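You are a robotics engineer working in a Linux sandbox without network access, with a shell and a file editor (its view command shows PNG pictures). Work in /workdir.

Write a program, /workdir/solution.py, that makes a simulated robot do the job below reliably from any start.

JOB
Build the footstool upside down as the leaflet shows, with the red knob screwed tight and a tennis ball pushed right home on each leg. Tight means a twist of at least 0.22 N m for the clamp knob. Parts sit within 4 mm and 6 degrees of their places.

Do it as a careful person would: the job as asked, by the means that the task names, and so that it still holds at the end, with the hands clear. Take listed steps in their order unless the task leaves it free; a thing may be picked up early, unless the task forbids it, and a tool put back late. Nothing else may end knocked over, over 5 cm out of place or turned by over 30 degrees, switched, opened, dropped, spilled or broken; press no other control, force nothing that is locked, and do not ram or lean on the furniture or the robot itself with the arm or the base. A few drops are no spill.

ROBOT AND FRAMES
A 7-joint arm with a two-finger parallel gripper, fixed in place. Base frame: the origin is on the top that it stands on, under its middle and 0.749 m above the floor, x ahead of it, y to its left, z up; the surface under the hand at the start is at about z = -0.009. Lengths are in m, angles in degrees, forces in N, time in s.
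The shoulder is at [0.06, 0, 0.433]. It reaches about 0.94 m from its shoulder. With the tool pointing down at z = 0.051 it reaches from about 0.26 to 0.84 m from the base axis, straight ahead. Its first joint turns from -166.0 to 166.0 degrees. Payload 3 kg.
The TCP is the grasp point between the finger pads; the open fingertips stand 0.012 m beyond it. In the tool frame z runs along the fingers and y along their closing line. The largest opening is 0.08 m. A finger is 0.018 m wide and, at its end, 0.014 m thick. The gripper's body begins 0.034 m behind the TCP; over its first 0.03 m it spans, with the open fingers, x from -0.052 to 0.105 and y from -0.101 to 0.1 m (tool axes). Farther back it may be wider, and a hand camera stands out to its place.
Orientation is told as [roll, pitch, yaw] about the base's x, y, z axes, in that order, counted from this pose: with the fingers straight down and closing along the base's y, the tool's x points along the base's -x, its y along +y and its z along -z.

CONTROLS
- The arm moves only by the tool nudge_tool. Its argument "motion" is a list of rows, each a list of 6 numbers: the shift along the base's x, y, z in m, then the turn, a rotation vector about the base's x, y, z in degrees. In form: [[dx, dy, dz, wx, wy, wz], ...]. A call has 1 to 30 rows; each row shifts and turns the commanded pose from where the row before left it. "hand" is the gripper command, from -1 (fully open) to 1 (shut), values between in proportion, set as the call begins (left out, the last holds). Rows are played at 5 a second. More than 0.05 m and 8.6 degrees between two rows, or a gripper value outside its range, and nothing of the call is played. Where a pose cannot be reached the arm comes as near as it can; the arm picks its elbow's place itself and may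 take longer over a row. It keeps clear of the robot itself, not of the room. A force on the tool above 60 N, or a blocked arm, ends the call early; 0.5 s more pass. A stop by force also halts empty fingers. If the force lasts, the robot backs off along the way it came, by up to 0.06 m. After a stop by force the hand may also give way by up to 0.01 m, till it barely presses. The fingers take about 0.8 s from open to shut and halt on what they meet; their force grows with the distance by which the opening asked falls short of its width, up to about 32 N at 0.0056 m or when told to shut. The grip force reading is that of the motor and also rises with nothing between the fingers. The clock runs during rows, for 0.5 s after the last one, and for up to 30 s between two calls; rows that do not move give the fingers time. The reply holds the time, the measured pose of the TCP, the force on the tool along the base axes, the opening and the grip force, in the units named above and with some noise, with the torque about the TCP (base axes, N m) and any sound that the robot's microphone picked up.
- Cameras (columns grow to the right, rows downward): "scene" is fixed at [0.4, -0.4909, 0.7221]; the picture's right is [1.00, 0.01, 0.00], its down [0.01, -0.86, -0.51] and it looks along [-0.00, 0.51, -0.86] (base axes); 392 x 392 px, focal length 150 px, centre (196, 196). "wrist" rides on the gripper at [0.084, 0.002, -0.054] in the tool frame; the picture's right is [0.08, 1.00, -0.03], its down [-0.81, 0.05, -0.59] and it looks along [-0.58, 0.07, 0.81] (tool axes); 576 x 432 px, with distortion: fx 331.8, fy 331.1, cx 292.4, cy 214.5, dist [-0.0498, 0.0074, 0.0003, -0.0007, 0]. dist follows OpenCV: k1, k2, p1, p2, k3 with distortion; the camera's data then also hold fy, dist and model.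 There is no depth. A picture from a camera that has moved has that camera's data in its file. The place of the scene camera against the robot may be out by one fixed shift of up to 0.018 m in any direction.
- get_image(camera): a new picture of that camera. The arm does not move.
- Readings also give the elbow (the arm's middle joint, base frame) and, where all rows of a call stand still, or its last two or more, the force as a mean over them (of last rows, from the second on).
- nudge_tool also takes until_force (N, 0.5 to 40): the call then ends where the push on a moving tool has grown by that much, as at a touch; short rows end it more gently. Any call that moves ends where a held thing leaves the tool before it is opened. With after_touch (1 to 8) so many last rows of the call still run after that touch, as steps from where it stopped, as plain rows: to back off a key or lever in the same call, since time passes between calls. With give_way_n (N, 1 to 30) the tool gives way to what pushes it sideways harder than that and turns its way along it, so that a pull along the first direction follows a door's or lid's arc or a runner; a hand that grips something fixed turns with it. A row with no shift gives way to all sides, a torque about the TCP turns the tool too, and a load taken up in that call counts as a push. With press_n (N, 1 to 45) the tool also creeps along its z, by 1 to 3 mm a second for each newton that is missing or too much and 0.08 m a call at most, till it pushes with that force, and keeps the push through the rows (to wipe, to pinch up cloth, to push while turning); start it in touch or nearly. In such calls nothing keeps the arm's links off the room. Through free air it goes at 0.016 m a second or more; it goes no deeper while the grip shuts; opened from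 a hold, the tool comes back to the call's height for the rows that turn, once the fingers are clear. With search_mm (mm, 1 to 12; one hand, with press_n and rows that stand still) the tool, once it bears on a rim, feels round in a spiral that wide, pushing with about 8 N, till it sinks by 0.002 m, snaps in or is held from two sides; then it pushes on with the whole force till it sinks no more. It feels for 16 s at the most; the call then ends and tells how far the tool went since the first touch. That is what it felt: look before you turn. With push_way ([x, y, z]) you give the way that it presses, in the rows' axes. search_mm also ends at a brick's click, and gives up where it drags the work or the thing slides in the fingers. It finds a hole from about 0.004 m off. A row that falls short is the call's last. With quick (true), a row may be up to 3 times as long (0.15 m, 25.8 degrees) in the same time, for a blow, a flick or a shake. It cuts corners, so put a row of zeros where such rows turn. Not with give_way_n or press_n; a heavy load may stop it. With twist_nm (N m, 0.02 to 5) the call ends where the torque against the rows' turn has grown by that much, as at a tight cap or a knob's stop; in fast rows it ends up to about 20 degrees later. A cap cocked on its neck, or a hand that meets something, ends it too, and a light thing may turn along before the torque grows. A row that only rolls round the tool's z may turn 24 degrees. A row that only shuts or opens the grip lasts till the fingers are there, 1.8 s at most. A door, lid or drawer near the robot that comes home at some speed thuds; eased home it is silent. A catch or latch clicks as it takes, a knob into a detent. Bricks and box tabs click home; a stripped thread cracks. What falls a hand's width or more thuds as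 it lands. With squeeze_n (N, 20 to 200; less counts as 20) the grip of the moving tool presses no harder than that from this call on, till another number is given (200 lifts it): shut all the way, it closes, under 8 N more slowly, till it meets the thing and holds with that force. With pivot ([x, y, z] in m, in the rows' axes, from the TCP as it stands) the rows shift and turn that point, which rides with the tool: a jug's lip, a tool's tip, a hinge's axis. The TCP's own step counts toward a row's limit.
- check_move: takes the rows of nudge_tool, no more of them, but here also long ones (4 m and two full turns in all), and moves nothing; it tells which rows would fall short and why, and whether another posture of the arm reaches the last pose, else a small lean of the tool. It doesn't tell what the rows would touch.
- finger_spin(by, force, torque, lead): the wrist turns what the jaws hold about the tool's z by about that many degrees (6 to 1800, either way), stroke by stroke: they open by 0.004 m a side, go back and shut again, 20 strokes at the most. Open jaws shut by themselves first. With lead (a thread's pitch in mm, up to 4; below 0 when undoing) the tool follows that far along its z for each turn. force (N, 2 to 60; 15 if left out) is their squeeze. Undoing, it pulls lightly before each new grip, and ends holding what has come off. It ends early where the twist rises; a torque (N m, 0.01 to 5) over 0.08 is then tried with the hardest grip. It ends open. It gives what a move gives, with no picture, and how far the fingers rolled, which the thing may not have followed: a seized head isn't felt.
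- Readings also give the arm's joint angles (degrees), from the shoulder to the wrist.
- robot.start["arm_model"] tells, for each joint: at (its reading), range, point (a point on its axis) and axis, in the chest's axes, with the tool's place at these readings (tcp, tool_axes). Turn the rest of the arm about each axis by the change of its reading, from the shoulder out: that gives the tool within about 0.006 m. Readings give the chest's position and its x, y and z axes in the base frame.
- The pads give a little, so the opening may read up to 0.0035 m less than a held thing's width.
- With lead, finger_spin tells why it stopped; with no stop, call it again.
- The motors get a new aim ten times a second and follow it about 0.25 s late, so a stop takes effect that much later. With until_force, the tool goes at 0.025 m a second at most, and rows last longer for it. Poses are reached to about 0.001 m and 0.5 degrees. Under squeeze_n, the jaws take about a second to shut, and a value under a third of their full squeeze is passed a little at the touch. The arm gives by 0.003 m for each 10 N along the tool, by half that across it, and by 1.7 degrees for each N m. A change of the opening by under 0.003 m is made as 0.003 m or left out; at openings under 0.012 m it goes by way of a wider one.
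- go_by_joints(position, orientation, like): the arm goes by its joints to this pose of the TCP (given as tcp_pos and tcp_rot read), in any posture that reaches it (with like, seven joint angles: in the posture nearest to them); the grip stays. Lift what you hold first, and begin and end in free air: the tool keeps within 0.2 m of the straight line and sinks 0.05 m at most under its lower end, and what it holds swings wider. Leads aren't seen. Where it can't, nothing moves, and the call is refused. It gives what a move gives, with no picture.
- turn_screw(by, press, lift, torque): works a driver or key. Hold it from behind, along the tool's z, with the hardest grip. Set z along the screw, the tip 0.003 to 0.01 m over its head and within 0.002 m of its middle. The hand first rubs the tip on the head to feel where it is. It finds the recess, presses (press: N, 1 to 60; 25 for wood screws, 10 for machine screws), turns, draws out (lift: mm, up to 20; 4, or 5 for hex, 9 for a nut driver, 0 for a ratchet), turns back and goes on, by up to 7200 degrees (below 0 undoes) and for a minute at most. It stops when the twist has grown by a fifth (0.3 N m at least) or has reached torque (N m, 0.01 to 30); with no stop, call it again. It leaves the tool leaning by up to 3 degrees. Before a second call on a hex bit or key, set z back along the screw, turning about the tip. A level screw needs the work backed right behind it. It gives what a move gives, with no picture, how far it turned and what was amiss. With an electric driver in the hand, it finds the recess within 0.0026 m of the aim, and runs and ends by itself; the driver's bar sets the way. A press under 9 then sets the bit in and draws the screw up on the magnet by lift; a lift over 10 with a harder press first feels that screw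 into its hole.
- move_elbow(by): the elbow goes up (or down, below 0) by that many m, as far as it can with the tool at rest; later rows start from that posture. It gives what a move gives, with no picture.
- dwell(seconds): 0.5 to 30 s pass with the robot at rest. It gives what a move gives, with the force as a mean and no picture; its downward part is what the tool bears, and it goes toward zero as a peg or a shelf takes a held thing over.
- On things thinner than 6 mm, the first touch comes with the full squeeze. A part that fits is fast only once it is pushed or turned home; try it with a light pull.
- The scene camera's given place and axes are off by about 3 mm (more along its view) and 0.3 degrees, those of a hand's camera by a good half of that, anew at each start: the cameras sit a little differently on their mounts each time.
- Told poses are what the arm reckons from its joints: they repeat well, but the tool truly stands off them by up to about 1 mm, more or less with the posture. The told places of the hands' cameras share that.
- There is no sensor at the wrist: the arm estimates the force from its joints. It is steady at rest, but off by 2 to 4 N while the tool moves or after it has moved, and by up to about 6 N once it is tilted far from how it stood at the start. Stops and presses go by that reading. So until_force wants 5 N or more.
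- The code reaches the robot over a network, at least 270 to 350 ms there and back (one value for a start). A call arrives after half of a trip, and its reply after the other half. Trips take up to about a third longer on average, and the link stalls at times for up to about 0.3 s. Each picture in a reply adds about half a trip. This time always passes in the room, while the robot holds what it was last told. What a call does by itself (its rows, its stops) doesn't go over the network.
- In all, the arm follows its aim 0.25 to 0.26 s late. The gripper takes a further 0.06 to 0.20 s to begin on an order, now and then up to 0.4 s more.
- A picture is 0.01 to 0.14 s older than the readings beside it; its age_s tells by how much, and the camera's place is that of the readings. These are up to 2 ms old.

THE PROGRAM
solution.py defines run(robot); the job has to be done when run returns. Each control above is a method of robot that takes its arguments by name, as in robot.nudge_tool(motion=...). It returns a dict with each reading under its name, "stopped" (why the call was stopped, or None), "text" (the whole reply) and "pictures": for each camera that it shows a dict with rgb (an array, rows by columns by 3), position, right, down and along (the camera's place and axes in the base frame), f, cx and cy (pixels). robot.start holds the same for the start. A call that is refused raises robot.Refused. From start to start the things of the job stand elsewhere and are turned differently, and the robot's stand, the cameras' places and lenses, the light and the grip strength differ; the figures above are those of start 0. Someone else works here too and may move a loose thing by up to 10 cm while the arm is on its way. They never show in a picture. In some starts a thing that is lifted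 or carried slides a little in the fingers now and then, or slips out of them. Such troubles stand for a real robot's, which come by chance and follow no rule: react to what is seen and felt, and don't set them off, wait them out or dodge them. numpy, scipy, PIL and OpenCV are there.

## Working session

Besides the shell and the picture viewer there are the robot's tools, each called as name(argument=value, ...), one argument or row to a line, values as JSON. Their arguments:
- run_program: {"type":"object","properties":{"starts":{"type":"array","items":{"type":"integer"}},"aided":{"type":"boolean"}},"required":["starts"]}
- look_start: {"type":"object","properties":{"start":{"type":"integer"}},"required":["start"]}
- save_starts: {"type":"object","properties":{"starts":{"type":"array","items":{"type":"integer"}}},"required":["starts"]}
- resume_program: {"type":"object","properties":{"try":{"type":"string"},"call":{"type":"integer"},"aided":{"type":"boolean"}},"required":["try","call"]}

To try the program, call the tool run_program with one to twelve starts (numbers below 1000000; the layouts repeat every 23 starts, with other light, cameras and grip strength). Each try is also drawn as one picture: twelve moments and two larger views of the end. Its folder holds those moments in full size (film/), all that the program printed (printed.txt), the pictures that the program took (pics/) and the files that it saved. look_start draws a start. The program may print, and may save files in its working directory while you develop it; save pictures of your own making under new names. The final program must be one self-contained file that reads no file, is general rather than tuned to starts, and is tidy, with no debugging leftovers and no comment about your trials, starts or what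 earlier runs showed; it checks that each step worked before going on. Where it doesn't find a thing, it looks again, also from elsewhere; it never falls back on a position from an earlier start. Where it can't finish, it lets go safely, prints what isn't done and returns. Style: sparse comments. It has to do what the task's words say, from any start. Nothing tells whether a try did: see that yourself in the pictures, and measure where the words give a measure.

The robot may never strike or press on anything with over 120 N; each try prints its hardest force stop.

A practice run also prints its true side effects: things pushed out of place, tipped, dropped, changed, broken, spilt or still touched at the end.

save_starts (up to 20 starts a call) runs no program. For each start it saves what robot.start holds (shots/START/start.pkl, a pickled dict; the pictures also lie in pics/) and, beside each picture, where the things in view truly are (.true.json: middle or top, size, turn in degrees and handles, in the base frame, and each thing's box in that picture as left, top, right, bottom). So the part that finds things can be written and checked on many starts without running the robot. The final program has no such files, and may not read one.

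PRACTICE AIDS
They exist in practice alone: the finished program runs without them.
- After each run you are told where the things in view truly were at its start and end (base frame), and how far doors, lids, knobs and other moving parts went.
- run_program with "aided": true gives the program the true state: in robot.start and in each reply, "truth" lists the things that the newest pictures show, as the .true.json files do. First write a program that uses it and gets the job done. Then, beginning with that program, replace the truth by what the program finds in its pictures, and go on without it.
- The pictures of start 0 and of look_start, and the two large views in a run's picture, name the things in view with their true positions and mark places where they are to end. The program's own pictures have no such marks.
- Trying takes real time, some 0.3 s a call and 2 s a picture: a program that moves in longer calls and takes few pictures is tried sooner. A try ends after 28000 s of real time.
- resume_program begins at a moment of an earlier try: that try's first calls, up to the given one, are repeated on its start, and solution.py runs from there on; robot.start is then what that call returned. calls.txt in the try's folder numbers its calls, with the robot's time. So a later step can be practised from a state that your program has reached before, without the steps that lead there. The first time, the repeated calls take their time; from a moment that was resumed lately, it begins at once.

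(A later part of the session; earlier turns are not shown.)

run_program(
  starts=[0,1,3,5,8,12,18,21],
  aided=true,
)

```text
start 0: the program ran to its end; ended at 152 s after 73 calls; force stops 0; side effects: none; picture: runs/019_start0/film.png
truly, at the start (base frame, m): footstool leg middle [0.622, 0.117, 0.07], turned -122.0 degrees; footstool leg middle [0.162, -0.327, 0.07], turned 3.0 degrees; footstool leg middle [0.553, 0.06, 0.07], turned 29.0 degrees; footstool leg middle [0.134, -0.416, 0.07], turned -45.0 degrees; cross brace middle [0.042, -0.302, 0.002], turned -37.0 degrees; tennis ball middle [0.549, 0.154, 0.024], turned -107.0 degrees; tennis ball middle [0.488, 0.082, 0.024], turned -140.0 degrees; tennis ball middle [0.477, 0.214, 0.024], turned -16.0 degrees; tennis ball middle [0.416, 0.142, 0.024], turned 2.0 degrees; clamp knob middle [0.235, -0.367, 0.002], turned 16.0 degrees; tennis ball tray middle [0.508, 0.127, 0.005], turned -130.0 degrees; footstool leaflet middle [0.701, -0.032, 0.118], turned -132.0 degrees
truly, at the end (base frame, m): footstool leg middle [0.622, 0.117, 0.07], turned -122.0 degrees; footstool leg middle [0.37, -0.03, 0.089], turned 25.0 degrees; footstool leg middle [0.553, 0.06, 0.07], turned 29.0 degrees; footstool leg middle [0.134, -0.416, 0.07], turned -45.0 degrees; cross brace middle [0.042, -0.302, 0.002], turned -37.0 degrees; tennis ball middle [0.549, 0.154, 0.024], turned -107.0 degrees; tennis ball middle [0.488, 0.082, 0.024], turned -140.0 degrees; tennis ball middle [0.477, 0.214, 0.024], turned -16.0 degrees; tennis ball middle [0.416, 0.142, 0.024], turned 2.0 degrees; clamp knob middle [0.235, -0.367, 0.002], turned 16.0 degrees; footstool leaflet middle [0.701, -0.032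, 0.118], turned -132.0 degrees; tennis ball tray middle [0.508, 0.127, 0.005], turned -130.0 degrees

start 1: the program ran to its end; ended at 106 s after 48 calls; force stops 0; side effects: none; picture: runs/019_start1/film.png
truly, at the start (base frame, m): footstool leg middle [0.415, 0.46, 0.081], turned -80.0 degrees; footstool leg middle [0.343, -0.223, 0.081], turned -151.0 degrees; footstool leg middle [0.415, 0.39, 0.081], turned 158.0 degrees; footstool leg middle [0.342, -0.293, 0.081], turned -135.0 degrees; cross brace middle [0.223, -0.21, 0.009], turned 93.0 degrees; tennis ball middle [0.33, 0.44, 0.032], turned 114.0 degrees; tennis ball middle [0.33, 0.341, 0.032], turned 152.0 degrees; tennis ball middle [0.23, 0.44, 0.032], turned 132.0 degrees; tennis ball middle [0.23, 0.341, 0.032], turned 83.0 degrees; clamp knob middle [0.426, -0.181, 0.009], turned 150.0 degrees; footstool leaflet middle [0.569, 0.393, 0.125], turned -93.0 degrees; tennis ball tray middle [0.315, 0.39, 0.012], turned -90.0 degrees; footstool seat middle [0.314, 0.12, 0.066], turned -108.0 degrees
truly, at the end (base frame, m): footstool leg middle [0.415, 0.46, 0.081], turned -80.0 degrees; footstool leg middle [0.343, -0.223, 0.081], turned -151.0 degrees; footstool leg middle [0.415, 0.39, 0.081], turned 158.0 degrees; footstool leg middle [0.342, -0.293, 0.081], turned -135.0 degrees; cross brace middle [0.223, -0.21, 0.009], turned 93.0 degrees; tennis ball middle [0.33, 0.44, 0.032], turned 114.0 degrees; tennis ball middle [0.33, 0.341, 0.032], turned 152.0 degrees; tennis ball middle [0.23, 0.44, 0.032], turned 132.0 degrees; tennis ball middle [0.23, 0.341, 0.032], turned 83.0 degrees; clamp knob middle [0.426, -0.181, 0.009], turned 150.0 degrees; brace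 tray middle [0.243, -0.222, 0.012], turned -91.0 degrees

start 3: the program ran to its end; ended at 43 s after 26 calls; force stops 1, the hardest at 75 N; side effects: footstool leaflet is still touched; picture: runs/019_start3/film.png
truly, at the start (base frame, m): footstool leg middle [0.636, 0.086, 0.069], turned 47.0 degrees; footstool leg middle [0.36, 0.605, 0.069], turned -112.0 degrees; footstool leg middle [0.606, 0.144, 0.069], turned 9.0 degrees; footstool leg middle [0.321, 0.656, 0.069], turned 119.0 degrees; cross brace middle [0.47, 0.672, 0.002], turned -58.0 degrees; tennis ball middle [0.697, 0.14, 0.023], turned -91.0 degrees; tennis ball middle [0.654, 0.221, 0.023], turned 160.0 degrees; tennis ball middle [0.779, 0.183, 0.023], turned 15.0 degrees; tennis ball middle [0.736, 0.265, 0.023], turned 173.0 degrees; clamp knob middle [0.386, 0.562, 0.005], turned 3.0 degrees
truly, at the end (base frame, m): footstool leg middle [0.639, 0.088, 0.069], turned 48.0 degrees; footstool leg middle [0.36, 0.605, 0.069], turned -112.0 degrees; footstool leg middle [0.608, 0.145, 0.069], turned 10.0 degrees; footstool leg middle [0.321, 0.656, 0.069], turned 119.0 degrees; cross brace middle [0.47, 0.672, 0.002], turned -58.0 degrees; tennis ball middle [0.699, 0.142, 0.023], turned -90.0 degrees; tennis ball middle [0.655, 0.223, 0.023], turned 160.0 degrees; tennis ball middle [0.78, 0.186, 0.023], turned 16.0 degrees; tennis ball middle [0.736, 0.267, 0.023], turned 173.0 degrees; clamp knob middle [0.386, 0.562, 0.005], turned 3.0 degrees; footstool leaflet middle [0.502, 0.061, 0.118], turned 122.0 degrees; tennis ball tray middle [0.689, 0.19, 0.004], turned 119.0 degrees
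CRASH Setback('the arm was the force on the tool passed its limit at 75 N (the readings are from after the stop); the commanded pose is now the measured one')

start 5: the program ran to its end; ended at 147 s after 72 calls; force stops 1, the hardest at 60 N; side effects: none; picture: runs/019_start5/film.png
truly, at the start (base frame, m): footstool leg middle [0.331, 0.624, 0.081], turned -124.0 degrees; footstool leg middle [0.441, 0.026, 0.081], turned 72.0 degrees; footstool leg middle [0.341, 0.555, 0.081], turned -39.0 degrees; footstool leg middle [0.482, -0.03, 0.081], turned 115.0 degrees; cross brace middle [0.325, -0.045, 0.01], turned 133.0 degrees; tennis ball middle [0.25, 0.592, 0.033], turned -131.0 degrees; tennis ball middle [0.265, 0.494, 0.033], turned 37.0 degrees; tennis ball middle [0.171, 0.715, 0.029], turned -88.0 degrees; tennis ball middle [0.167, 0.479, 0.033], turned -168.0 degrees; clamp knob middle [0.403, 0.05, 0.013], turned 66.0 degrees; footstool leaflet middle [0.489, 0.598, 0.125], turned -83.0 degrees; footstool seat middle [0.306, 0.279, 0.066], turned -116.0 degrees; tennis ball tray middle [0.243, 0.54, 0.012], turned -82.0 degrees
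truly, at the end (base frame, m): footstool leg middle [0.331, 0.624, 0.081], turned -124.0 degrees; footstool leg middle [0.441, 0.026, 0.081], turned 72.0 degrees; footstool leg middle [0.341, 0.555, 0.081], turned -39.0 degrees; footstool leg middle [0.276, 0.365, 0.101], turned -160.0 degrees; cross brace middle [0.325, -0.045, 0.01], turned 133.0 degrees; tennis ball middle [0.25, 0.592, 0.033], turned -131.0 degrees; tennis ball middle [0.265, 0.494, 0.033], turned 37.0 degrees; tennis ball middle [0.171, 0.715, 0.029], turned -88.0 degrees; tennis ball middle [0.167, 0.479, 0.033], turned -168.0 degrees; clamp knob middle [0.403, 0.05, 0.013], turned 66.0 degrees; footstool leaflet middle [0.489, 0.598, 0.125], turned -83.0 degrees; tennis ball tray middle [0.243, 0.54, 0.012], turned -82.0 degrees

start 8: the program ran to its end; ended at 106 s after 48 calls; force stops 1, the hardest at 60 N; side effects: none; picture: runs/019_start8/film.png
truly, at the start (base frame, m): footstool leg middle [0.093, -0.701, 0.08], turned 38.0 degrees; footstool leg middle [0.194, -0.024, 0.08], turned -50.0 degrees; footstool leg middle [0.101, -0.633, 0.08], turned 107.0 degrees; footstool leg middle [0.19, 0.045, 0.08], turned 2.0 degrees; cross brace middle [0.339, -0.003, 0.009], turned -89.0 degrees; tennis ball middle [0.179, -0.691, 0.032], turned -127.0 degrees; tennis ball middle [0.189, -0.593, 0.032], turned -148.0 degrees; tennis ball middle [0.276, -0.702, 0.032], turned -178.0 degrees; tennis ball middle [0.287, -0.604, 0.032], turned 79.0 degrees; clamp knob middle [0.196, -0.066, 0.013], turned -63.0 degrees; footstool leaflet middle [-0.054, -0.622, 0.124], turned 83.0 degrees
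truly, at the end (base frame, m): footstool leg middle [0.093, -0.701, 0.08], turned 38.0 degrees; footstool leg middle [0.194, -0.024, 0.08], turned -50.0 degrees; footstool leg middle [0.101, -0.633, 0.08], turned 107.0 degrees; footstool leg middle [0.19, 0.045, 0.08], turned 2.0 degrees; cross brace middle [0.339, -0.003, 0.009], turned -89.0 degrees; tennis ball middle [0.179, -0.691, 0.032], turned -127.0 degrees; tennis ball middle [0.189, -0.593, 0.032], turned -148.0 degrees; tennis ball middle [0.276, -0.702, 0.032], turned -178.0 degrees; tennis ball middle [0.287, -0.604, 0.032], turned 79.0 degrees; clamp knob middle [0.196, -0.066, 0.013], turned -63.0 degrees; footstool leaflet middle [-0.054, -0.622, 0.124], turned 83.0 degrees; tennis ball tray middle [0.199, -0.643, 0.012], turned 84.0 degrees

start 12: the program ran to its end; ended at 725 s after 309 calls; force stops 0; side effects: none; picture: runs/019_start12/film.png
truly, at the start (base frame, m): footstool leg middle [0.693, 0.077, 0.081], turned -38.0 degrees; footstool leg middle [0.283, 0.637, 0.081], turned 144.0 degrees; footstool leg middle [0.652, 0.133, 0.081], turned -24.0 degrees; footstool leg middle [0.264, 0.704, 0.081], turned 159.0 degrees; cross brace middle [0.397, 0.657, 0.009], turned -77.0 degrees; tennis ball middle [0.749, 0.143, 0.032], turned -131.0 degrees; tennis ball middle [0.69, 0.223, 0.032], turned -162.0 degrees; tennis ball middle [0.83, 0.202, 0.032], turned 29.0 degrees; tennis ball middle [0.771, 0.282, 0.032], turned 126.0 degrees; clamp knob middle [0.291, 0.546, 0.013], turned -149.0 degrees; footstool leaflet middle [0.545, 0.02, 0.124], turned 128.0 degrees
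truly, at the end (base frame, m): footstool leg middle [0.586, 0.308, 0.101], turned -44.0 degrees; footstool leg middle [0.463, 0.345, 0.101], turned 128.0 degrees; footstool leg middle [0.623, 0.432, 0.101], turned -31.0 degrees; footstool leg middle [0.5, 0.469, 0.101], turned 143.0 degrees; cross brace middle [0.543, 0.388, 0.114], turned -107.0 degrees; tennis ball middle [0.463, 0.345, 0.155], turned -150.0 degrees; tennis ball middle [0.623, 0.432, 0.155], turned 161.0 degrees; tennis ball middle [0.5, 0.469, 0.155], turned 22.0 degrees; tennis ball middle [0.586, 0.308, 0.155], turned 180.0 degrees; clamp knob middle [0.543, 0.388, 0.133], turned -59.0 degrees; footstool seat middle [0.543, 0.388, 0.065], turned 73.0 degrees; tennis ball tray middle [0.731, 0.192, 0.012], turned 126.0 degrees; brace tray middle [0.379, 0.665, 0.012], turned 106.0 degrees; footstool leaflet middle [0.545, 0.02, 0.124], turned 128.0 degrees

start 18: the program ran to its end; ended at 222 s after 119 calls; force stops 0; side effects: fs leg0 is still touched; picture: runs/019_start18/film.png
truly, at the start (base frame, m): footstool leg middle [0.82, 0.249, 0.074], turned -25.0 degrees; footstool leg middle [0.348, -0.242, 0.074], turned 33.0 degrees; footstool leg middle [0.772, 0.199, 0.074], turned 104.0 degrees; footstool leg middle [0.289, -0.277, 0.074], turned -3.0 degrees; cross brace middle [0.289, -0.126, 0.003], turned 25.0 degrees; tennis ball middle [0.746, 0.293, 0.026], turned -143.0 degrees; tennis ball middle [0.677, 0.222, 0.026], turned 127.0 degrees; tennis ball middle [0.676, 0.361, 0.026], turned 2.0 degrees; tennis ball middle [0.607, 0.291, 0.026], turned 151.0 degrees; footstool seat middle [0.5, 0.047, 0.059], turned 172.0 degrees; brace tray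 middle [0.297, -0.158, 0.005], turned -149.0 degrees; footstool leaflet middle [0.886, 0.109, 0.114], turned -134.0 degrees; tennis ball tray middle [0.701, 0.268, 0.005], turned -134.0 degrees
truly, at the end (base frame, m): footstool leg middle [0.554, -0.025, 0.153], turned 27.0 degrees; footstool leg middle [0.446, 0.12, 0.094], turned 55.0 degrees; footstool leg middle [0.772, 0.199, 0.074], turned 104.0 degrees; footstool leg middle [0.428, -0.007, 0.094], turned 38.0 degrees; cross brace middle [0.289, -0.126, 0.003], turned 25.0 degrees; tennis ball middle [0.746, 0.293, 0.026], turned -143.0 degrees; tennis ball middle [0.677, 0.222, 0.026], turned 127.0 degrees; tennis ball middle [0.676, 0.361, 0.026], turned 2.0 degrees; tennis ball middle [0.607, 0.291, 0.026], turned 151.0 degrees; clamp knob middle [0.399, -0.219, 0.006], turned 179.0 degrees; footstool seat middle [0.5, 0.047, 0.059], turned 172.0 degrees; brace tray middle [0.297, -0.158, 0.005], turned -149.0 degrees; footstool leaflet middle [0.886, 0.109, 0.114], turned -134.0 degrees; tennis ball tray middle [0.701, 0.268, 0.005], turned -134.0 degrees

start 21: the program ran to its end; ended at 203 s after 108 calls; force stops 0; side effects: none; picture: runs/019_start21/film.png
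truly, at the start (base frame, m): footstool leg middle [0.721, 0.225, 0.074], turned -82.0 degrees; footstool leg middle [0.211, 0.556, 0.074], turned -174.0 degrees; footstool leg middle [0.673, 0.273, 0.074], turned -25.0 degrees; footstool leg middle [0.147, 0.578, 0.074], turned -128.0 degrees; cross brace middle [0.26, 0.661, 0.004], turned -23.0 degrees; tennis ball middle [0.766, 0.297, 0.026], turned -84.0 degrees; tennis ball middle [0.697, 0.366, 0.026], turned 19.0 degrees; tennis ball middle [0.835, 0.367, 0.026], turned 47.0 degrees; tennis ball middle [0.766, 0.435, 0.026], turned 102.0 degrees; clamp knob middle [0.267, 0.522, 0.007], turned 143.0 degrees; footstool leaflet middle [0.589, 0.14, 0.115], turned 141.0 degrees; footstool seat middle [0.507, 0.503, 0.059], turned 180.0 degrees
truly, at the end (base frame, m): footstool leg middle [0.725, 0.228, 0.074], turned -81.0 degrees; footstool leg middle [0.444, 0.567, 0.094], turned 145.0 degrees; footstool leg middle [0.681, 0.281, 0.075], turned -26.0 degrees; footstool leg middle [0.571, 0.566, 0.094], turned -118.0 degrees; cross brace middle [0.26, 0.661, 0.004], turned -23.0 degrees; tennis ball middle [0.769, 0.302, 0.026], turned -84.0 degrees; tennis ball middle [0.698, 0.369, 0.026], turned 20.0 degrees; tennis ball middle [0.836, 0.372, 0.026], turned 47.0 degrees; tennis ball middle [0.766, 0.44, 0.026], turned 103.0 degrees; clamp knob middle [0.267, 0.522, 0.007], turned 143.0 degrees; footstool leaflet middle [0.668, 0.24, 0.13], turned 125.0 degrees
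```

```bash
cd /workdir && wc -l dev/src/*.py dev/debug.py && cat dev/src/5_arm.py
```

```text
   74 dev/src/1_geometry.py
   82 dev/src/2_parts.py
  143 dev/src/3_vision.py
  126 dev/src/4_search.py
  212 dev/src/5_arm.py
  349 dev/src/6_job.py
   60 dev/debug.py
 1046 total
# ---------------------------------------------------------------- the arm's postures and ways

SHOULDER = np.array([0.06, 0.0, 0.433])
UPPER, CRANK, FORE, WRIST, TOOL = 0.316, 0.0825, 0.384, 0.088, 0.207
LIMITS = np.array([[-164, 164], [-99, 99], [-164, 164], [34, 174], [-164, 164], [-33, 179], [-209, 119]], float)
SWIVELS = np.array([0.0, 20, -20, 45, -45])
FINGERTIP, PALM, WIDE = 0.012, 0.034, 0.08


def forward(q):
    """TCP, tool axes, and the centres of balls that cover the forearm and the elbow."""
    upper = turn(2, q[..., 0]) @ turn(1, q[..., 1]) @ turn(2, q[..., 2])
    fore = upper @ turn(1, q[..., 3])
    hand = fore @ turn(2, q[..., 4]) @ turn(1, q[..., 5])
    elbow = SHOULDER + upper @ [CRANK, 0, UPPER]
    wrist = elbow + fore @ [-CRANK, 0, FORE]
    links = [wrist - d * fore[..., 2] for d in (0, 0.2, 0.26, 0.32)]
    links += [wrist - d * fore[..., 2] + 0.07 * hand[..., 1] for d in (0, 0.07, 0.14)]
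    links += [elbow + d * fore[..., 1] for d in (-0.05, 0.05)]
    return wrist + hand @ [-WRIST, 0, TOOL], hand @ turn(2, q[..., 6]), np.stack(links, -2)


def inverse(tcp, tool, swivel):
    """Joint angles for a pose, with the elbow swung sideways by `swivel`."""
    def angle(u, v, axis):
        return np.degrees(np.arctan2(dot(np.cross(u, v), axis), dot(u, v)))

    def link(own, other, length, side):
        lean = np.arccos((own ** 2 + reach ** 2 - other ** 2) / (2 * own * reach)) + np.arctan2(CRANK, length)
        return np.cos(lean) * line + side * np.sin(lean) * np.cross(line, hinge)

    z = tool[..., 2]
    hub = tcp - TOOL * z - SHOULDER
    a, b = np.hypot(UPPER, CRANK), np.hypot(FORE, CRANK)
    swivel = np.radians(swivel)[..., None]
    pin = unit(np.cross(z, np.cross(np.cross(UP, hub), z)))
    for _ in range(30):
        wrist = hub + WRIST * np.cross(pin, z)
        reach, line = np.clip(norm(wrist), 0.1, a + b - 1e-6)[..., None], unit(wrist)
        left = unit(np.cross(UP, line))
        hinge = np.cos(swivel) * left + np.sin(swivel) * np.cross(line, left)
        fore = link(b, a, FORE, -1)
        square = unit(np.cross(fore, z))
        pin = unit(0.6 * pin + 0.4 * square * np.sign(dot(square, pin))[..., None])
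    upper = link(a, b, UPPER, 1)
    first = unit(np.cross(UP, upper) + 1e-9 * hinge)
    first *= np.sign(dot(first, hinge))[..., None]
    return np.stack([angle(np.array([0.0, 1.0, 0.0]), first, UP), angle(UP, upper, first), angle(first, hinge, upper),
                     angle(upper, fore, hinge) % 360, angle(hinge, pin, fore), angle(fore, z, pin),
                     (angle(pin, tool[..., 1], z) + 225) % 360 - 225], -1)


def hand_shape(gap, held=None):
    """Balls (x, y, z, radius) in the tool frame that cover the hand and what it holds."""
    finger = ((0.007, 0.003, 0.009), (0.01, -0.012, 0.011), (0.014, -0.027, 0.013))
    balls = [(0, side * (gap / 2 + y), z, r) for side in (-1, 1) for y, z, r in finger]
    balls += [(x, y, -0.049, 0.015) for x in (-0.01, 0.01) for y in np.linspace(-0.087, 0.087, 9)]
    balls += [(0, y, -0.08, 0.032) for y in np.linspace(-0.075, 0.075, 5)]
    balls += [(0.093, 0, -0.068, 0.03), (0.065, 0, -0.1, 0.025)]
    balls += [(-0.035, y, -0.085, 0.025) for y in (-0.05, 0, 0.05)]
    balls += [(0, 0, z, 0.052) for z in (-0.13, -0.18, -0.24)]
    for a, b, r in RODS[held.kind] if held else ():
        balls += [(*p, r) for p in held.place(np.linspace(a, b, 1 + int(norm(b - a) / 0.02)))]
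    return np.array(balls)


def rod(a, b, radius):
    def distance(p):
        along = np.clip((p - a) @ (b - a) / max(dot(b - a, b - a), 1e-9), 0, 1)
        return norm(p - a - along[..., None] * (b - a)) - radius
    return distance


def box(centre, half, rot=np.eye(3)):
    def distance(p):
        d = np.abs((p - centre) @ rot) - half
        return norm(np.maximum(d, 0)) + np.minimum(d.max(-1), 0)
    return distance


def drum(top, radius):
    return lambda p: np.maximum(apart(p, top) - radius, p[..., 2] - top[2])


def solids(thing):
    """Distance functions of a thing as an obstacle."""
    if thing.kind == 'leaflet':
        return [box(thing.place([0, -0.019, 0.128]), [0.215, 0.01, 0.155], thing.rot @ turn(0, -30)),
                box(thing.place([0, 0.04, 0.08]), [0.18, 0.055, 0.08], thing.rot)]
    rods = [rod(thing.place(a), thing.place(b), r) for a, b, r in RODS[thing.kind]]
    return rods + [drum(thing.middle, SEAT_RADIUS * thing.scale)] * (thing.kind == 'seat')


STAND = [drum(at_height(SHOULDER, 0.5), 0.1), drum(np.array([-0.165, 0.175, 2.0]), 0.04),
         box([-0.025, 0.04, 0.05], [0.178, 0.178, 0.05])]


def clearance(q, shape, obstacles):
    tcp, tool, links = forward(q)
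    centres = np.concatenate([tcp[..., None, :] + shape[:, :3] @ np.swapaxes(tool, -1, -2), links], -2)
    radii = np.append(shape[:, 3], np.full(links.shape[-2], 0.06))
    return np.min([(distance(centres) - radii).min(-1) for distance in obstacles], 0)


def postures(ways, tools, shape, obstacles, now, room=0.0):
    """For each way (TCP places under one attitude) the cost of its best posture, and that posture at its first place."""
    tcp = ways[:, None] + np.zeros((len(SWIVELS), 1, 1))
    tool = np.broadcast_to(tools[:, None, None], tcp.shape + (3,))
    q = inverse(tcp, tool, SWIVELS[:, None])
    reached, turned, _ = forward(q)
    slack = np.minimum(q - LIMITS[:, 0], LIMITS[:, 1] - q).min((2, 3))
    ok = (norm(reached - tcp).max(2) < 5e-4) & (np.abs(turned - tool).max((2, 3, 4)) < 4e-3) & (slack > 1.5)
    ok &= np.abs(np.diff(q, axis=2)).max((2, 3), initial=0) < 45
    clear = np.full(ok.shape, -1.0)
    clear[ok] = clearance(q[ok], shape, obstacles).min(-1) - room
    cost = np.abs(SWIVELS) / 10 + np.maximum(12 - slack, 0) / 2 + np.maximum(0.02 - clear, 0) * 600
    cost += np.abs(q[:, :, 0] - now).max(-1) / 100
    cost[clear < -0.002] = np.inf
    return cost.min(1), q[np.arange(len(q)), cost.argmin(1), 0]


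def route(start, goal, shape, obstacles):
    """Postures to pass through: the direct way if it is clear, else the lowest detour that is."""
    def raised(q):
        high = np.array([heading(forward(q)[0] - SHOULDER), -5, 0, 115, 0, 70, q[6]])
        return [q - lift * np.eye(7)[1] for lift in (0, 7, 14, 26)] + [(q + high) / 2, high]

    def shortfall(a, b, at_a, at_b):
        share = np.linspace(0, 1, 40)
        wanted = np.minimum(0.025, np.minimum(at_a + 0.1 * share, at_b + 0.1 * (1 - share)))
        return max(0.0, np.max(wanted - clearance(a + share[:, None] * (b - a), shape, obstacles)))

    def stages(q):
        room = [clearance(via, shape, obstacles) - 0.004 for via in raised(q)]
        return [(via, at, i + 2000 * shortfall(q, via, room[0] - 0.1 * (i == 0), at))
                for i, (via, at) in enumerate(zip(raised(q), room))]

    ends = stages(goal)
    options = [(up + down + 2000 * shortfall(a, b, at_a, at_b), a, b)
               for a, at_a, up in stages(start) for b, at_b, down in ends]
    stops = [start, *min(options, key=lambda option: option[0])[1:], goal]
    return [b for a, b in zip(stops, stops[1:]) if np.any(a != b)]


# ---------------------------------------------------------------- the robot

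class Setback(Exception):
    """A step did not work; it may be tried again."""


class Arm:
    def __init__(self, robot):
        self.robot = robot
        self.mount = np.zeros(6)
        self.read(robot.start)
        self.aim = self.tcp, self.tool  # the commanded pose, from which rows count
        first = View(robot.start['pictures']['wrist'], self.tcp, self.tool, self.gap, self.mount)
        self.camera = (first.eye - self.tcp) @ self.tool
        self.sight = unit(first.told_axes @ [0, -0.1, 1]) @ self.tool

    def read(self, reply):
        self.reply = reply
        self.tcp = np.array(reply['tcp_pos'], float)
        self.tool = Rotation.from_euler('xyz', reply['tcp_rot'], degrees=True).as_matrix() @ DOWN
        self.q = np.array(reply['joint angles'], float)
        self.gap = reply['finger_gap']

    def call(self, control, aim, **arguments):
        """Returns why the call was stopped, if it was."""
        try:
            self.read(getattr(self.robot, control)(**arguments))
        except self.robot.Refused as refusal:
            raise Setback(f'{control} was refused: {refusal}') from refusal
        arrived = norm(self.tcp - aim[0]) < 0.0016 and np.abs(self.tool - aim[1]).max() < 0.012
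        self.aim = aim if arrived and not self.reply['stopped'] else (self.tcp, self.tool)
        return self.reply['stopped']

    def view(self):
        picture = self.robot.get_image(camera='wrist')['pictures']['wrist']
        return View(picture, self.tcp, self.tool, self.gap, self.mount)

    def move(self, tcp, tool=None, step=0.02, turn_step=6.0, **options):
        tool = self.aim[1] if tool is None else tool
        way = np.append(tcp - self.aim[0], Rotation.from_matrix(tool @ self.aim[1].T).as_rotvec(degrees=True))
        rows = int(np.clip(np.ceil(max(norm(way[:3]) / step, norm(way[3:]) / turn_step)), 1, 30))
        return self.call('nudge_tool', (tcp, tool), motion=[(way / rows).tolist()] * rows, **options)

    def rise(self, height, **options):
        return self.move(self.aim[0] + height * UP, **options)

    def settle(self, tcp, tool):
        for _ in range(2):
            if norm(tcp - self.aim[0]) > 0.0003 or np.abs(tool - self.aim[1]).max() > 0.002:
                self.move(tcp, tool)

    def hold_still(self, rows, **options):
        return self.call('nudge_tool', self.aim, motion=[[0.0] * 6] * rows, **options)

    def open(self, gap):
        if abs(gap - self.gap) > 0.002:
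            self.hold_still(1, hand=float(1 - 2 * min(gap, WIDE) / WIDE), squeeze_n=200)

    def shut(self, squeeze=200):
        self.hold_still(1, hand=1.0, squeeze_n=squeeze)

    def press(self, force, rows=8):
        return self.hold_still(rows, press_n=force, push_way=[0, 0, -1])

    def go(self, q):
        tcp, tool, _ = forward(q)
        orientation = Rotation.from_matrix(tool @ DOWN).as_euler('xyz', degrees=True)
        return self.call('go_by_joints', (tcp, tool), position=tcp.tolist(), orientation=orientation.tolist(), like=q.tolist())
```

```bash
cd /workdir && cat dev/src/6_job.py
```

```text
# ---------------------------------------------------------------- the job

STEPS = [('leg', i) for i in range(4)] + [('brace', 0), ('knob', 0)] + [('ball', i) for i in range(4)]
LEG_TOP = SOCKET_FLOOR + LEG_LENGTH
HOME = {'leg': SOCKET_FLOOR, 'brace': 0.105, 'knob': 0.12, 'ball': LEG_TOP - 0.024}
ENTRY = {'leg': SOCKET_RIM, 'brace': LEG_TOP, 'knob': ROD_TOP, 'ball': LEG_TOP + BALL_MIDDLE}
GRIP_HEIGHT = {'leg': 0.133, 'brace': 0.014, 'knob': 0.02, 'ball': 0.002}
GRIP_WIDTH = {'leg': 0.018, 'brace': 0.04, 'knob': 0.031, 'ball': 0.06}
OPENING = {'leg': 0.05, 'brace': 0.062, 'knob': 0.05, 'ball': WIDE}


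class Job:
    def __init__(self, robot):
        self.arm = Arm(robot)
        self.seat = self.leaflet = None
        self.loose = []
        self.done = []
        self.held = None  # in the tool frame

    # ---- what is where

    @property
    def table(self):
        return self.seat.p[2]

    def goal(self, kind, index, height=None):
        spot = SOCKETS[index] * (kind in ('leg', 'ball'))
        return replace(self.seat, kind=kind, p=self.seat.place(spot + UP * (height or HOME[kind])))

    def fixtures(self):
        return [t for t in (self.seat, self.leaflet) if t] + [self.goal(*step) for step in self.done]

    def missing(self, kind):
        return sum(step[0] == kind and step not in self.done for step in STEPS)

    def obstacles(self, floor, but=None):
        things = [t for t in self.fixtures() + self.loose if t is not but]
        return STAND + [lambda p: p[..., 2] - floor] + [d for t in things for d in solids(t)]

    def in_hand(self):
        return self.held.moved(self.arm.tool, self.arm.tcp)

    def check_grip(self):
        if self.held and self.arm.gap < 0.55 * GRIP_WIDTH[self.held.kind]:
            lost, self.held = self.in_hand(), None
            self.loose.insert(0, replace(lost, p=at_height(lost.p, self.table)))
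            raise Setback(f'the {lost.kind} slipped out of the fingers')

    def travel(self, q):
        floor = self.table + 0.015 if self.seat else 0.25
        for stop in route(self.arm.q, q, hand_shape(self.arm.gap, self.held), self.obstacles(floor)):
            stopped = self.arm.go(stop)
            self.check_grip()
            if stopped:
                raise Setback(f'the arm was {stopped}')

    # ---- looking

    def look(self, point, distance=0.3, earlier=()):
        """A view of the point along a free line of sight, at an angle to the earlier views."""
        yaws, pitches = combinations(np.arange(0, 360, 15), np.arange(-40, 51, 10))
        tools = attitude(yaws, pitches)
        sights = tools @ self.arm.sight
        places = point - distance * sights - tools @ self.arm.camera
        shape = hand_shape(self.arm.gap, self.held)
        cost, q = postures(places[:, None], tools, shape, self.obstacles(self.table), self.arm.q, room=0.015)
        cost += np.abs(pitches) / 10 + np.abs(between(sights, -UP) - 30) / 10
        cost += 300 * np.maximum(self.table + 0.2 - places[:, 2], 0)
        for view in earlier:
            cost += np.maximum(42 - between(sights, unit(point - view.eye)), 0) / 2
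        lines = point - sights[:, None] * np.linspace(0.04, distance, 14)[:, None]
        for obstacle in self.obstacles(-1):
            if obstacle(point) > 0.02:
                cost += 5 * (obstacle(lines).min(1) < 0.02)
        if not np.isfinite(cost.min()):
            raise Setback('there is no place to look from')
        self.travel(q[cost.argmin()])
        return self.arm.view()

    def look_round(self, point, distance=0.3, count=2):
        views = []
        for _ in range(count):
            views.append(self.look(point, distance, views))
        return views

    def sweep(self, offset=0):
        """Pictures of everything within reach, from high above."""
        views = []
        for azimuth in np.linspace(-100, 100, 6)[::1 if self.arm.q[0] < 0 else -1] - offset:
            for q in ([azimuth, -28, 0, 122, 0, 100, 0], [azimuth * 0.85, -15, 0, 115, 0, 115, 0]):
                self.travel(np.array(q, float))
                views.append(self.arm.view())
        return views

    def take_stock(self, views, centre, radius, kinds=('leg', 'brace', 'knob', 'ball')):
        """Brings the list of loose parts up to date and returns those that the views show."""
        seen = []
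        for kind in filter(self.missing, kinds):
            found = detect(kind, views, centre, radius, self.table, self.seat.scale, self.fixtures())[:self.missing(kind)]
            unseen = [t for t in self.loose if t.kind == kind and all(apart(t.middle, f.middle) > 0.02 for f in found)]
            unseen.sort(key=lambda t: -apart(t.p, centre))
            self.loose = [t for t in self.loose if t.kind != kind] + (found + unseen)[:self.missing(kind)]
            seen += found
        return seen

    def calibrate(self, seat, views, height=0.01):
        self.arm.mount[:] = 0
        return fit(seat, views, leeway(height=height, yaw=5, scale=0.03), reach=0.01, calibrate=True)

    def survey(self):
        self.arm.move(at_height(self.arm.tcp, max(self.arm.tcp[2], 0.43)), step=0.04)
        views = []
        for offset in (0, 20):
            views += self.sweep(offset)
            guesses = candidates('seat', views, SHOULDER + [0.2, 0, 0], 0.9, 0.0, 1.0)[:4]
            seat = max((self.calibrate(guess, views) for guess in guesses), key=lambda t: t.support, default=None)
            if seat and seat.support > SURE['seat']:
                break
        else:
            raise Setback('the seat is nowhere to be seen')
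        self.seat = self.calibrate(seat, views)
        balls = [t.p for t in self.take_stock(views, self.seat.p, 0.55, ('leg', 'ball')) if t.kind == 'ball']
        if not balls:
            raise Setback('the balls are nowhere to be seen')
        self.leaflet = find_leaflet(views, self.seat, np.median(balls, 0))
        self.gauge(views)
        self.take_stock(views, self.seat.p, 0.55)

    def above(self, point, rise, gap, floor):
        """Takes the empty hand, as upright as it gets, to a place from where it can sink to the point."""
        yaws, pitches = combinations(np.arange(0, 360, 15), np.array([0, 5, -5, 10, -10, 20, -20]))
        tools = self.seat.rot @ attitude(yaws, pitches)
        ways = np.tile([point + rise * UP, point], (len(tools), 1, 1))
        cost, q = postures(ways, tools, hand_shape(gap), self.obstacles(floor), self.arm.q)
        cost += np.abs(pitches)
        if not np.isfinite(cost.min()):
            raise Setback('the hand cannot get above the work')
        self.travel(q[cost.argmin()])
        self.arm.settle(ways[0, 0], tools[cost.argmin()])

    def gauge(self, views):
        """Measures the seat, and with it the camera's mount: pictures with the wrist turned, and a touch on the rod."""
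        arm = self.arm
        self.above(self.seat.place(UP * (ROD_TOP + 0.03)), 0.04, WIDE, self.table)
        upright, close = arm.q.copy(), []
        for roll in (100, -45, -190):
            q = np.append(upright[:6], roll)
            if clearance(q, hand_shape(WIDE), self.obstacles(self.table)) > 0.01:
                self.travel(q)
                close.append(arm.view())
        self.seat = self.calibrate(self.seat, views + close)
        self.travel(upright)
        arm.shut()
        top = self.seat.place(UP * ROD_TOP)
        fingertip = np.array([0, 0.006, FINGERTIP])
        arm.settle(top + 0.012 * UP - arm.tool @ fingertip, arm.tool)
        if arm.rise(-0.022, step=0.001, until_force=6):
            felt = arm.tcp + arm.tool @ fingertip
            for _ in range(2):
                seat = replace(self.seat, p=at_height(self.seat.p, felt[2] - ROD_TOP * self.seat.scale))
                self.seat = self.calibrate(seat, views + close, height=0)
        arm.rise(0.06)
        arm.open(WIDE)

    def track_seat(self, view):
        """Follows the seat in a new picture; if it is not where it was, looks for it."""
        screens = self.fixtures() + [self.in_hand()] if self.held else self.fixtures()
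        seat = fit(self.seat, [view], leeway(0.003, yaw=2), screens)
        if seat.support > 0.6:
            self.seat = seat
            return
        views = self.look_round(self.seat.middle, 0.5)
        guesses = [self.seat] + candidates('seat', views, self.seat.p, 0.25, self.table, self.seat.scale)[:3]
        seat = max((fit(g, views, leeway(yaw=5), reach=0.01) for g in guesses), key=lambda t: t.support)
        if seat.support > 0.5:
            quarters = np.round(heading(seat.rot[:, 0] @ self.seat.rot) / 90)
            self.seat = replace(seat, rot=seat.rot @ turn(2, -90 * quarters))
        raise Setback('the seat was not where it had been')

    def find(self, kind):
        """A loose part of that kind as it stands now, and the views that show it."""
        if not any(t.kind == kind for t in self.loose):
            self.take_stock(self.sweep(), self.seat.p, 0.7)
        last = next((t for t in self.loose if t.kind == kind), None)
        if not last:
            raise Setback(f'no {kind} is to be seen')
        for distance, count, radius in ((0.3, 2, 0.14), (0.45, 3, 0.25)):
            views = self.look_round(last.middle, distance, count)
            found = [t for t in self.take_stock(views, last.middle, radius + 0.09 * (kind == 'brace')) if t.kind == kind]
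            if found:
                return min(found, key=lambda t: apart(t.middle, last.middle)), views
        self.loose = [t for t in self.loose if t is not last]
        raise Setback(f'the {kind} is no longer there')

    # ---- taking a part

    def plan_placing(self, held, goal, rise):
        """Cost, posture and tool axes for holding a part `rise` above its goal and sinking it there."""
        tools = goal.rot @ turn(2, np.arange(0, 360, 90 if held.kind == 'brace' else 10)) @ held.rot.T
        ways = (goal.p - tools @ held.p)[:, None] + np.outer([rise + 0.02, rise / 2, 0], UP)
        cost, q = postures(ways, tools, hand_shape(OPENING[held.kind]), self.obstacles(self.table - 0.02), self.arm.q)
        return cost.min(), q[cost.argmin()]

    def plan_grip(self, thing, goal, rise):
        kind = thing.kind
        yaws, pitches = combinations(np.arange(0, 360, 90 if kind == 'brace' else 15), np.arange(-50, 51, 10))
        tools = thing.rot @ attitude(yaws, pitches)
        tcp = thing.place(UP * GRIP_HEIGHT[kind])
        back = tools[:, :, 2] * (0.08 if kind == 'ball' else 0.06)
        ways = tcp + np.stack([-back, -back / 2, 0 * back, 0 * back + 0.06 * UP], 1)
        cost, q = postures(ways, tools, hand_shape(OPENING[kind]), self.obstacles(self.table - 0.015, thing), self.arm.q)
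        cost += np.abs(pitches) / 2
        for i in np.argsort(cost)[:np.isfinite(cost).sum()][:12]:
            held = thing.moved(tools[i].T, -tcp @ tools[i])
            if np.isfinite(self.plan_placing(held, goal, rise)[0]):
                return q[i], tools[i]
        raise Setback(f'the {kind} cannot be gripped where it is')

    def fetch(self, kind, goal, rise):
        arm = self.arm
        arm.open(WIDE)
        thing, views = self.find(kind)
        self.loose.sort(key=lambda t: t is thing)
        q, tool = self.plan_grip(thing, goal, rise)
        self.travel(q)
        others = [t for t in self.fixtures() + self.loose if t is not thing]
        freedom = leeway(0.005, 0.002, lean=1.5 * (kind == 'leg'), yaw=3 * (kind == 'brace'))
        views.append(arm.view())
        fine = fit(thing, views, freedom, others)
        if fit(fine, views[-1:], leeway(0.0005), others, reach=0).support < 0.45:
            self.loose.sort(key=lambda t: t is not thing)
            raise Setback(f'the {kind} has been moved')
        tcp = fine.place(UP * GRIP_HEIGHT[kind])
        tool = fine.rot @ thing.rot.T @ tool if kind == 'brace' else tool
        arm.open(OPENING[kind])
        arm.settle(tcp - tool[:, 2] * dot(tcp - arm.tcp, tool[:, 2]), tool)
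        if arm.move(tcp, tool, step=0.005, until_force=8) and norm(arm.tcp - tcp) > 0.004:
            raise Setback(f'something is in the way of the fingers at the {kind}')
        arm.settle(tcp, tool)
        arm.shut(20 if kind == 'ball' else 200)
        if abs(arm.gap - GRIP_WIDTH[kind] * thing.scale) > 0.004:
            raise Setback(f'the fingers missed the {kind}')
        self.loose.remove(thing)
        self.held = fine.moved(arm.tool.T, -arm.tcp @ arm.tool)
        self.held.p[1] -= self.held.place(UP * GRIP_HEIGHT[kind])[1]
        self.measure_held(arm.view())
        arm.rise(0.065, step=0.01)
        self.check_grip()
        self.measure_held(arm.view())

    def measure_held(self, view):
        thing = self.in_hand()
        seen = fit(thing, [view], leeway(0.003, 0.003, lean=3 * (thing.kind != 'ball'), yaw=2 * (thing.kind == 'brace')))
        if False:
            self.held = seen.moved(view.tool.T, -view.tcp @ view.tool)

    # ---- fitting a part

    def line_up(self, kind, index):
        """Brings the held part just above its entry, by pictures that show both it and the seat."""
        arm = self.arm
        for _ in range(3):
            view = arm.view()
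            self.measure_held(view)
            self.track_seat(view)
            thing, goal = self.in_hand(), self.goal(kind, index, ENTRY[kind] + 0.008)
            tool = swing(thing.axis, UP) @ arm.tool
            if kind == 'brace':
                tool = turn(2, 45 - (heading(thing.rot[:, 0] @ goal.rot) + 45) % 90) @ tool
            arm.settle(goal.p - tool @ self.held.p, tool)
            self.check_grip()
            if norm(thing.p - goal.p) < 0.002:
                break

    def short_of(self, kind, index):
        return self.in_hand().p[2] - self.goal(kind, index).p[2]

    def let_go(self):
        self.arm.open(OPENING[self.held.kind])
        self.held = None

    def insert(self, kind, index):
        arm = self.arm
        goal = self.goal(kind, index)
        rise = (ENTRY[kind] - HOME[kind]) * goal.scale + 0.008
        if not self.held:
            self.fetch(kind, goal, rise)
        cost, q = self.plan_placing(self.held, goal, rise)
        if not np.isfinite(cost):
            raise Setback(f'the {kind} cannot be brought to its place')
        self.travel(q)
        self.line_up(kind, index)
        arm.rise(-self.short_of(kind, index) - 0.004, step=0.003, until_force=8)
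        if self.short_of(kind, index) > 0.003:
            arm.press(12)
        self.check_grip()
        if self.short_of(kind, index) > {'leg': 0.005, 'brace': 0.005, 'knob': 0.0098, 'ball': 0.045}[kind]:
            raise Setback(f'the {kind} did not go in')
        self.let_go()
        self.done.append((kind, index))
        if kind == 'knob':
            self.screw_knob()
        arm.move(at_height(arm.tcp, self.table + 0.245))
        view = arm.view()
        self.track_seat(view)
        if kind == 'ball':
            self.press_ball(index)

    def screw_knob(self):
        arm = self.arm
        spot = self.seat.place(UP * LEG_TOP) - UP * (PALM - 0.003)
        tool = swing(arm.tool[:, 2], -UP) @ arm.tool
        for _ in range(8):
            arm.settle(spot, swing(arm.tool[:, 2], -UP) @ arm.tool)
            if arm.call('finger_spin', arm.aim, by=540, force=20, torque=0.3, lead=0.1):
                break

    def press_ball(self, index):
        arm = self.arm
        ball = self.goal('ball', index)
        arm.shut()
        top = ball.p - arm.tool[:, 2] * (BALL_RADIUS * ball.scale + FINGERTIP)
        arm.settle(at_height(top, arm.tcp[2]), arm.tool)
        arm.move(top - 0.004 * UP, step=0.005, until_force=8)
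        arm.press(45, 12)
        arm.rise(0.05)

    def back_off(self):
        if not self.held and self.arm.gap < 0.05:
            self.arm.open(0.05)
        self.arm.rise(0.05)

    def build(self):
        self.survey()
        for step in STEPS:
            for _ in range(2):
                try:
                    self.insert(*step)
                except Setback as setback:
                    print(f'{step[0]}: {setback}')
                    self.back_off()
                if step in self.done:
                    break
            else:
                return


def run(robot):
    Job(robot).build()
```

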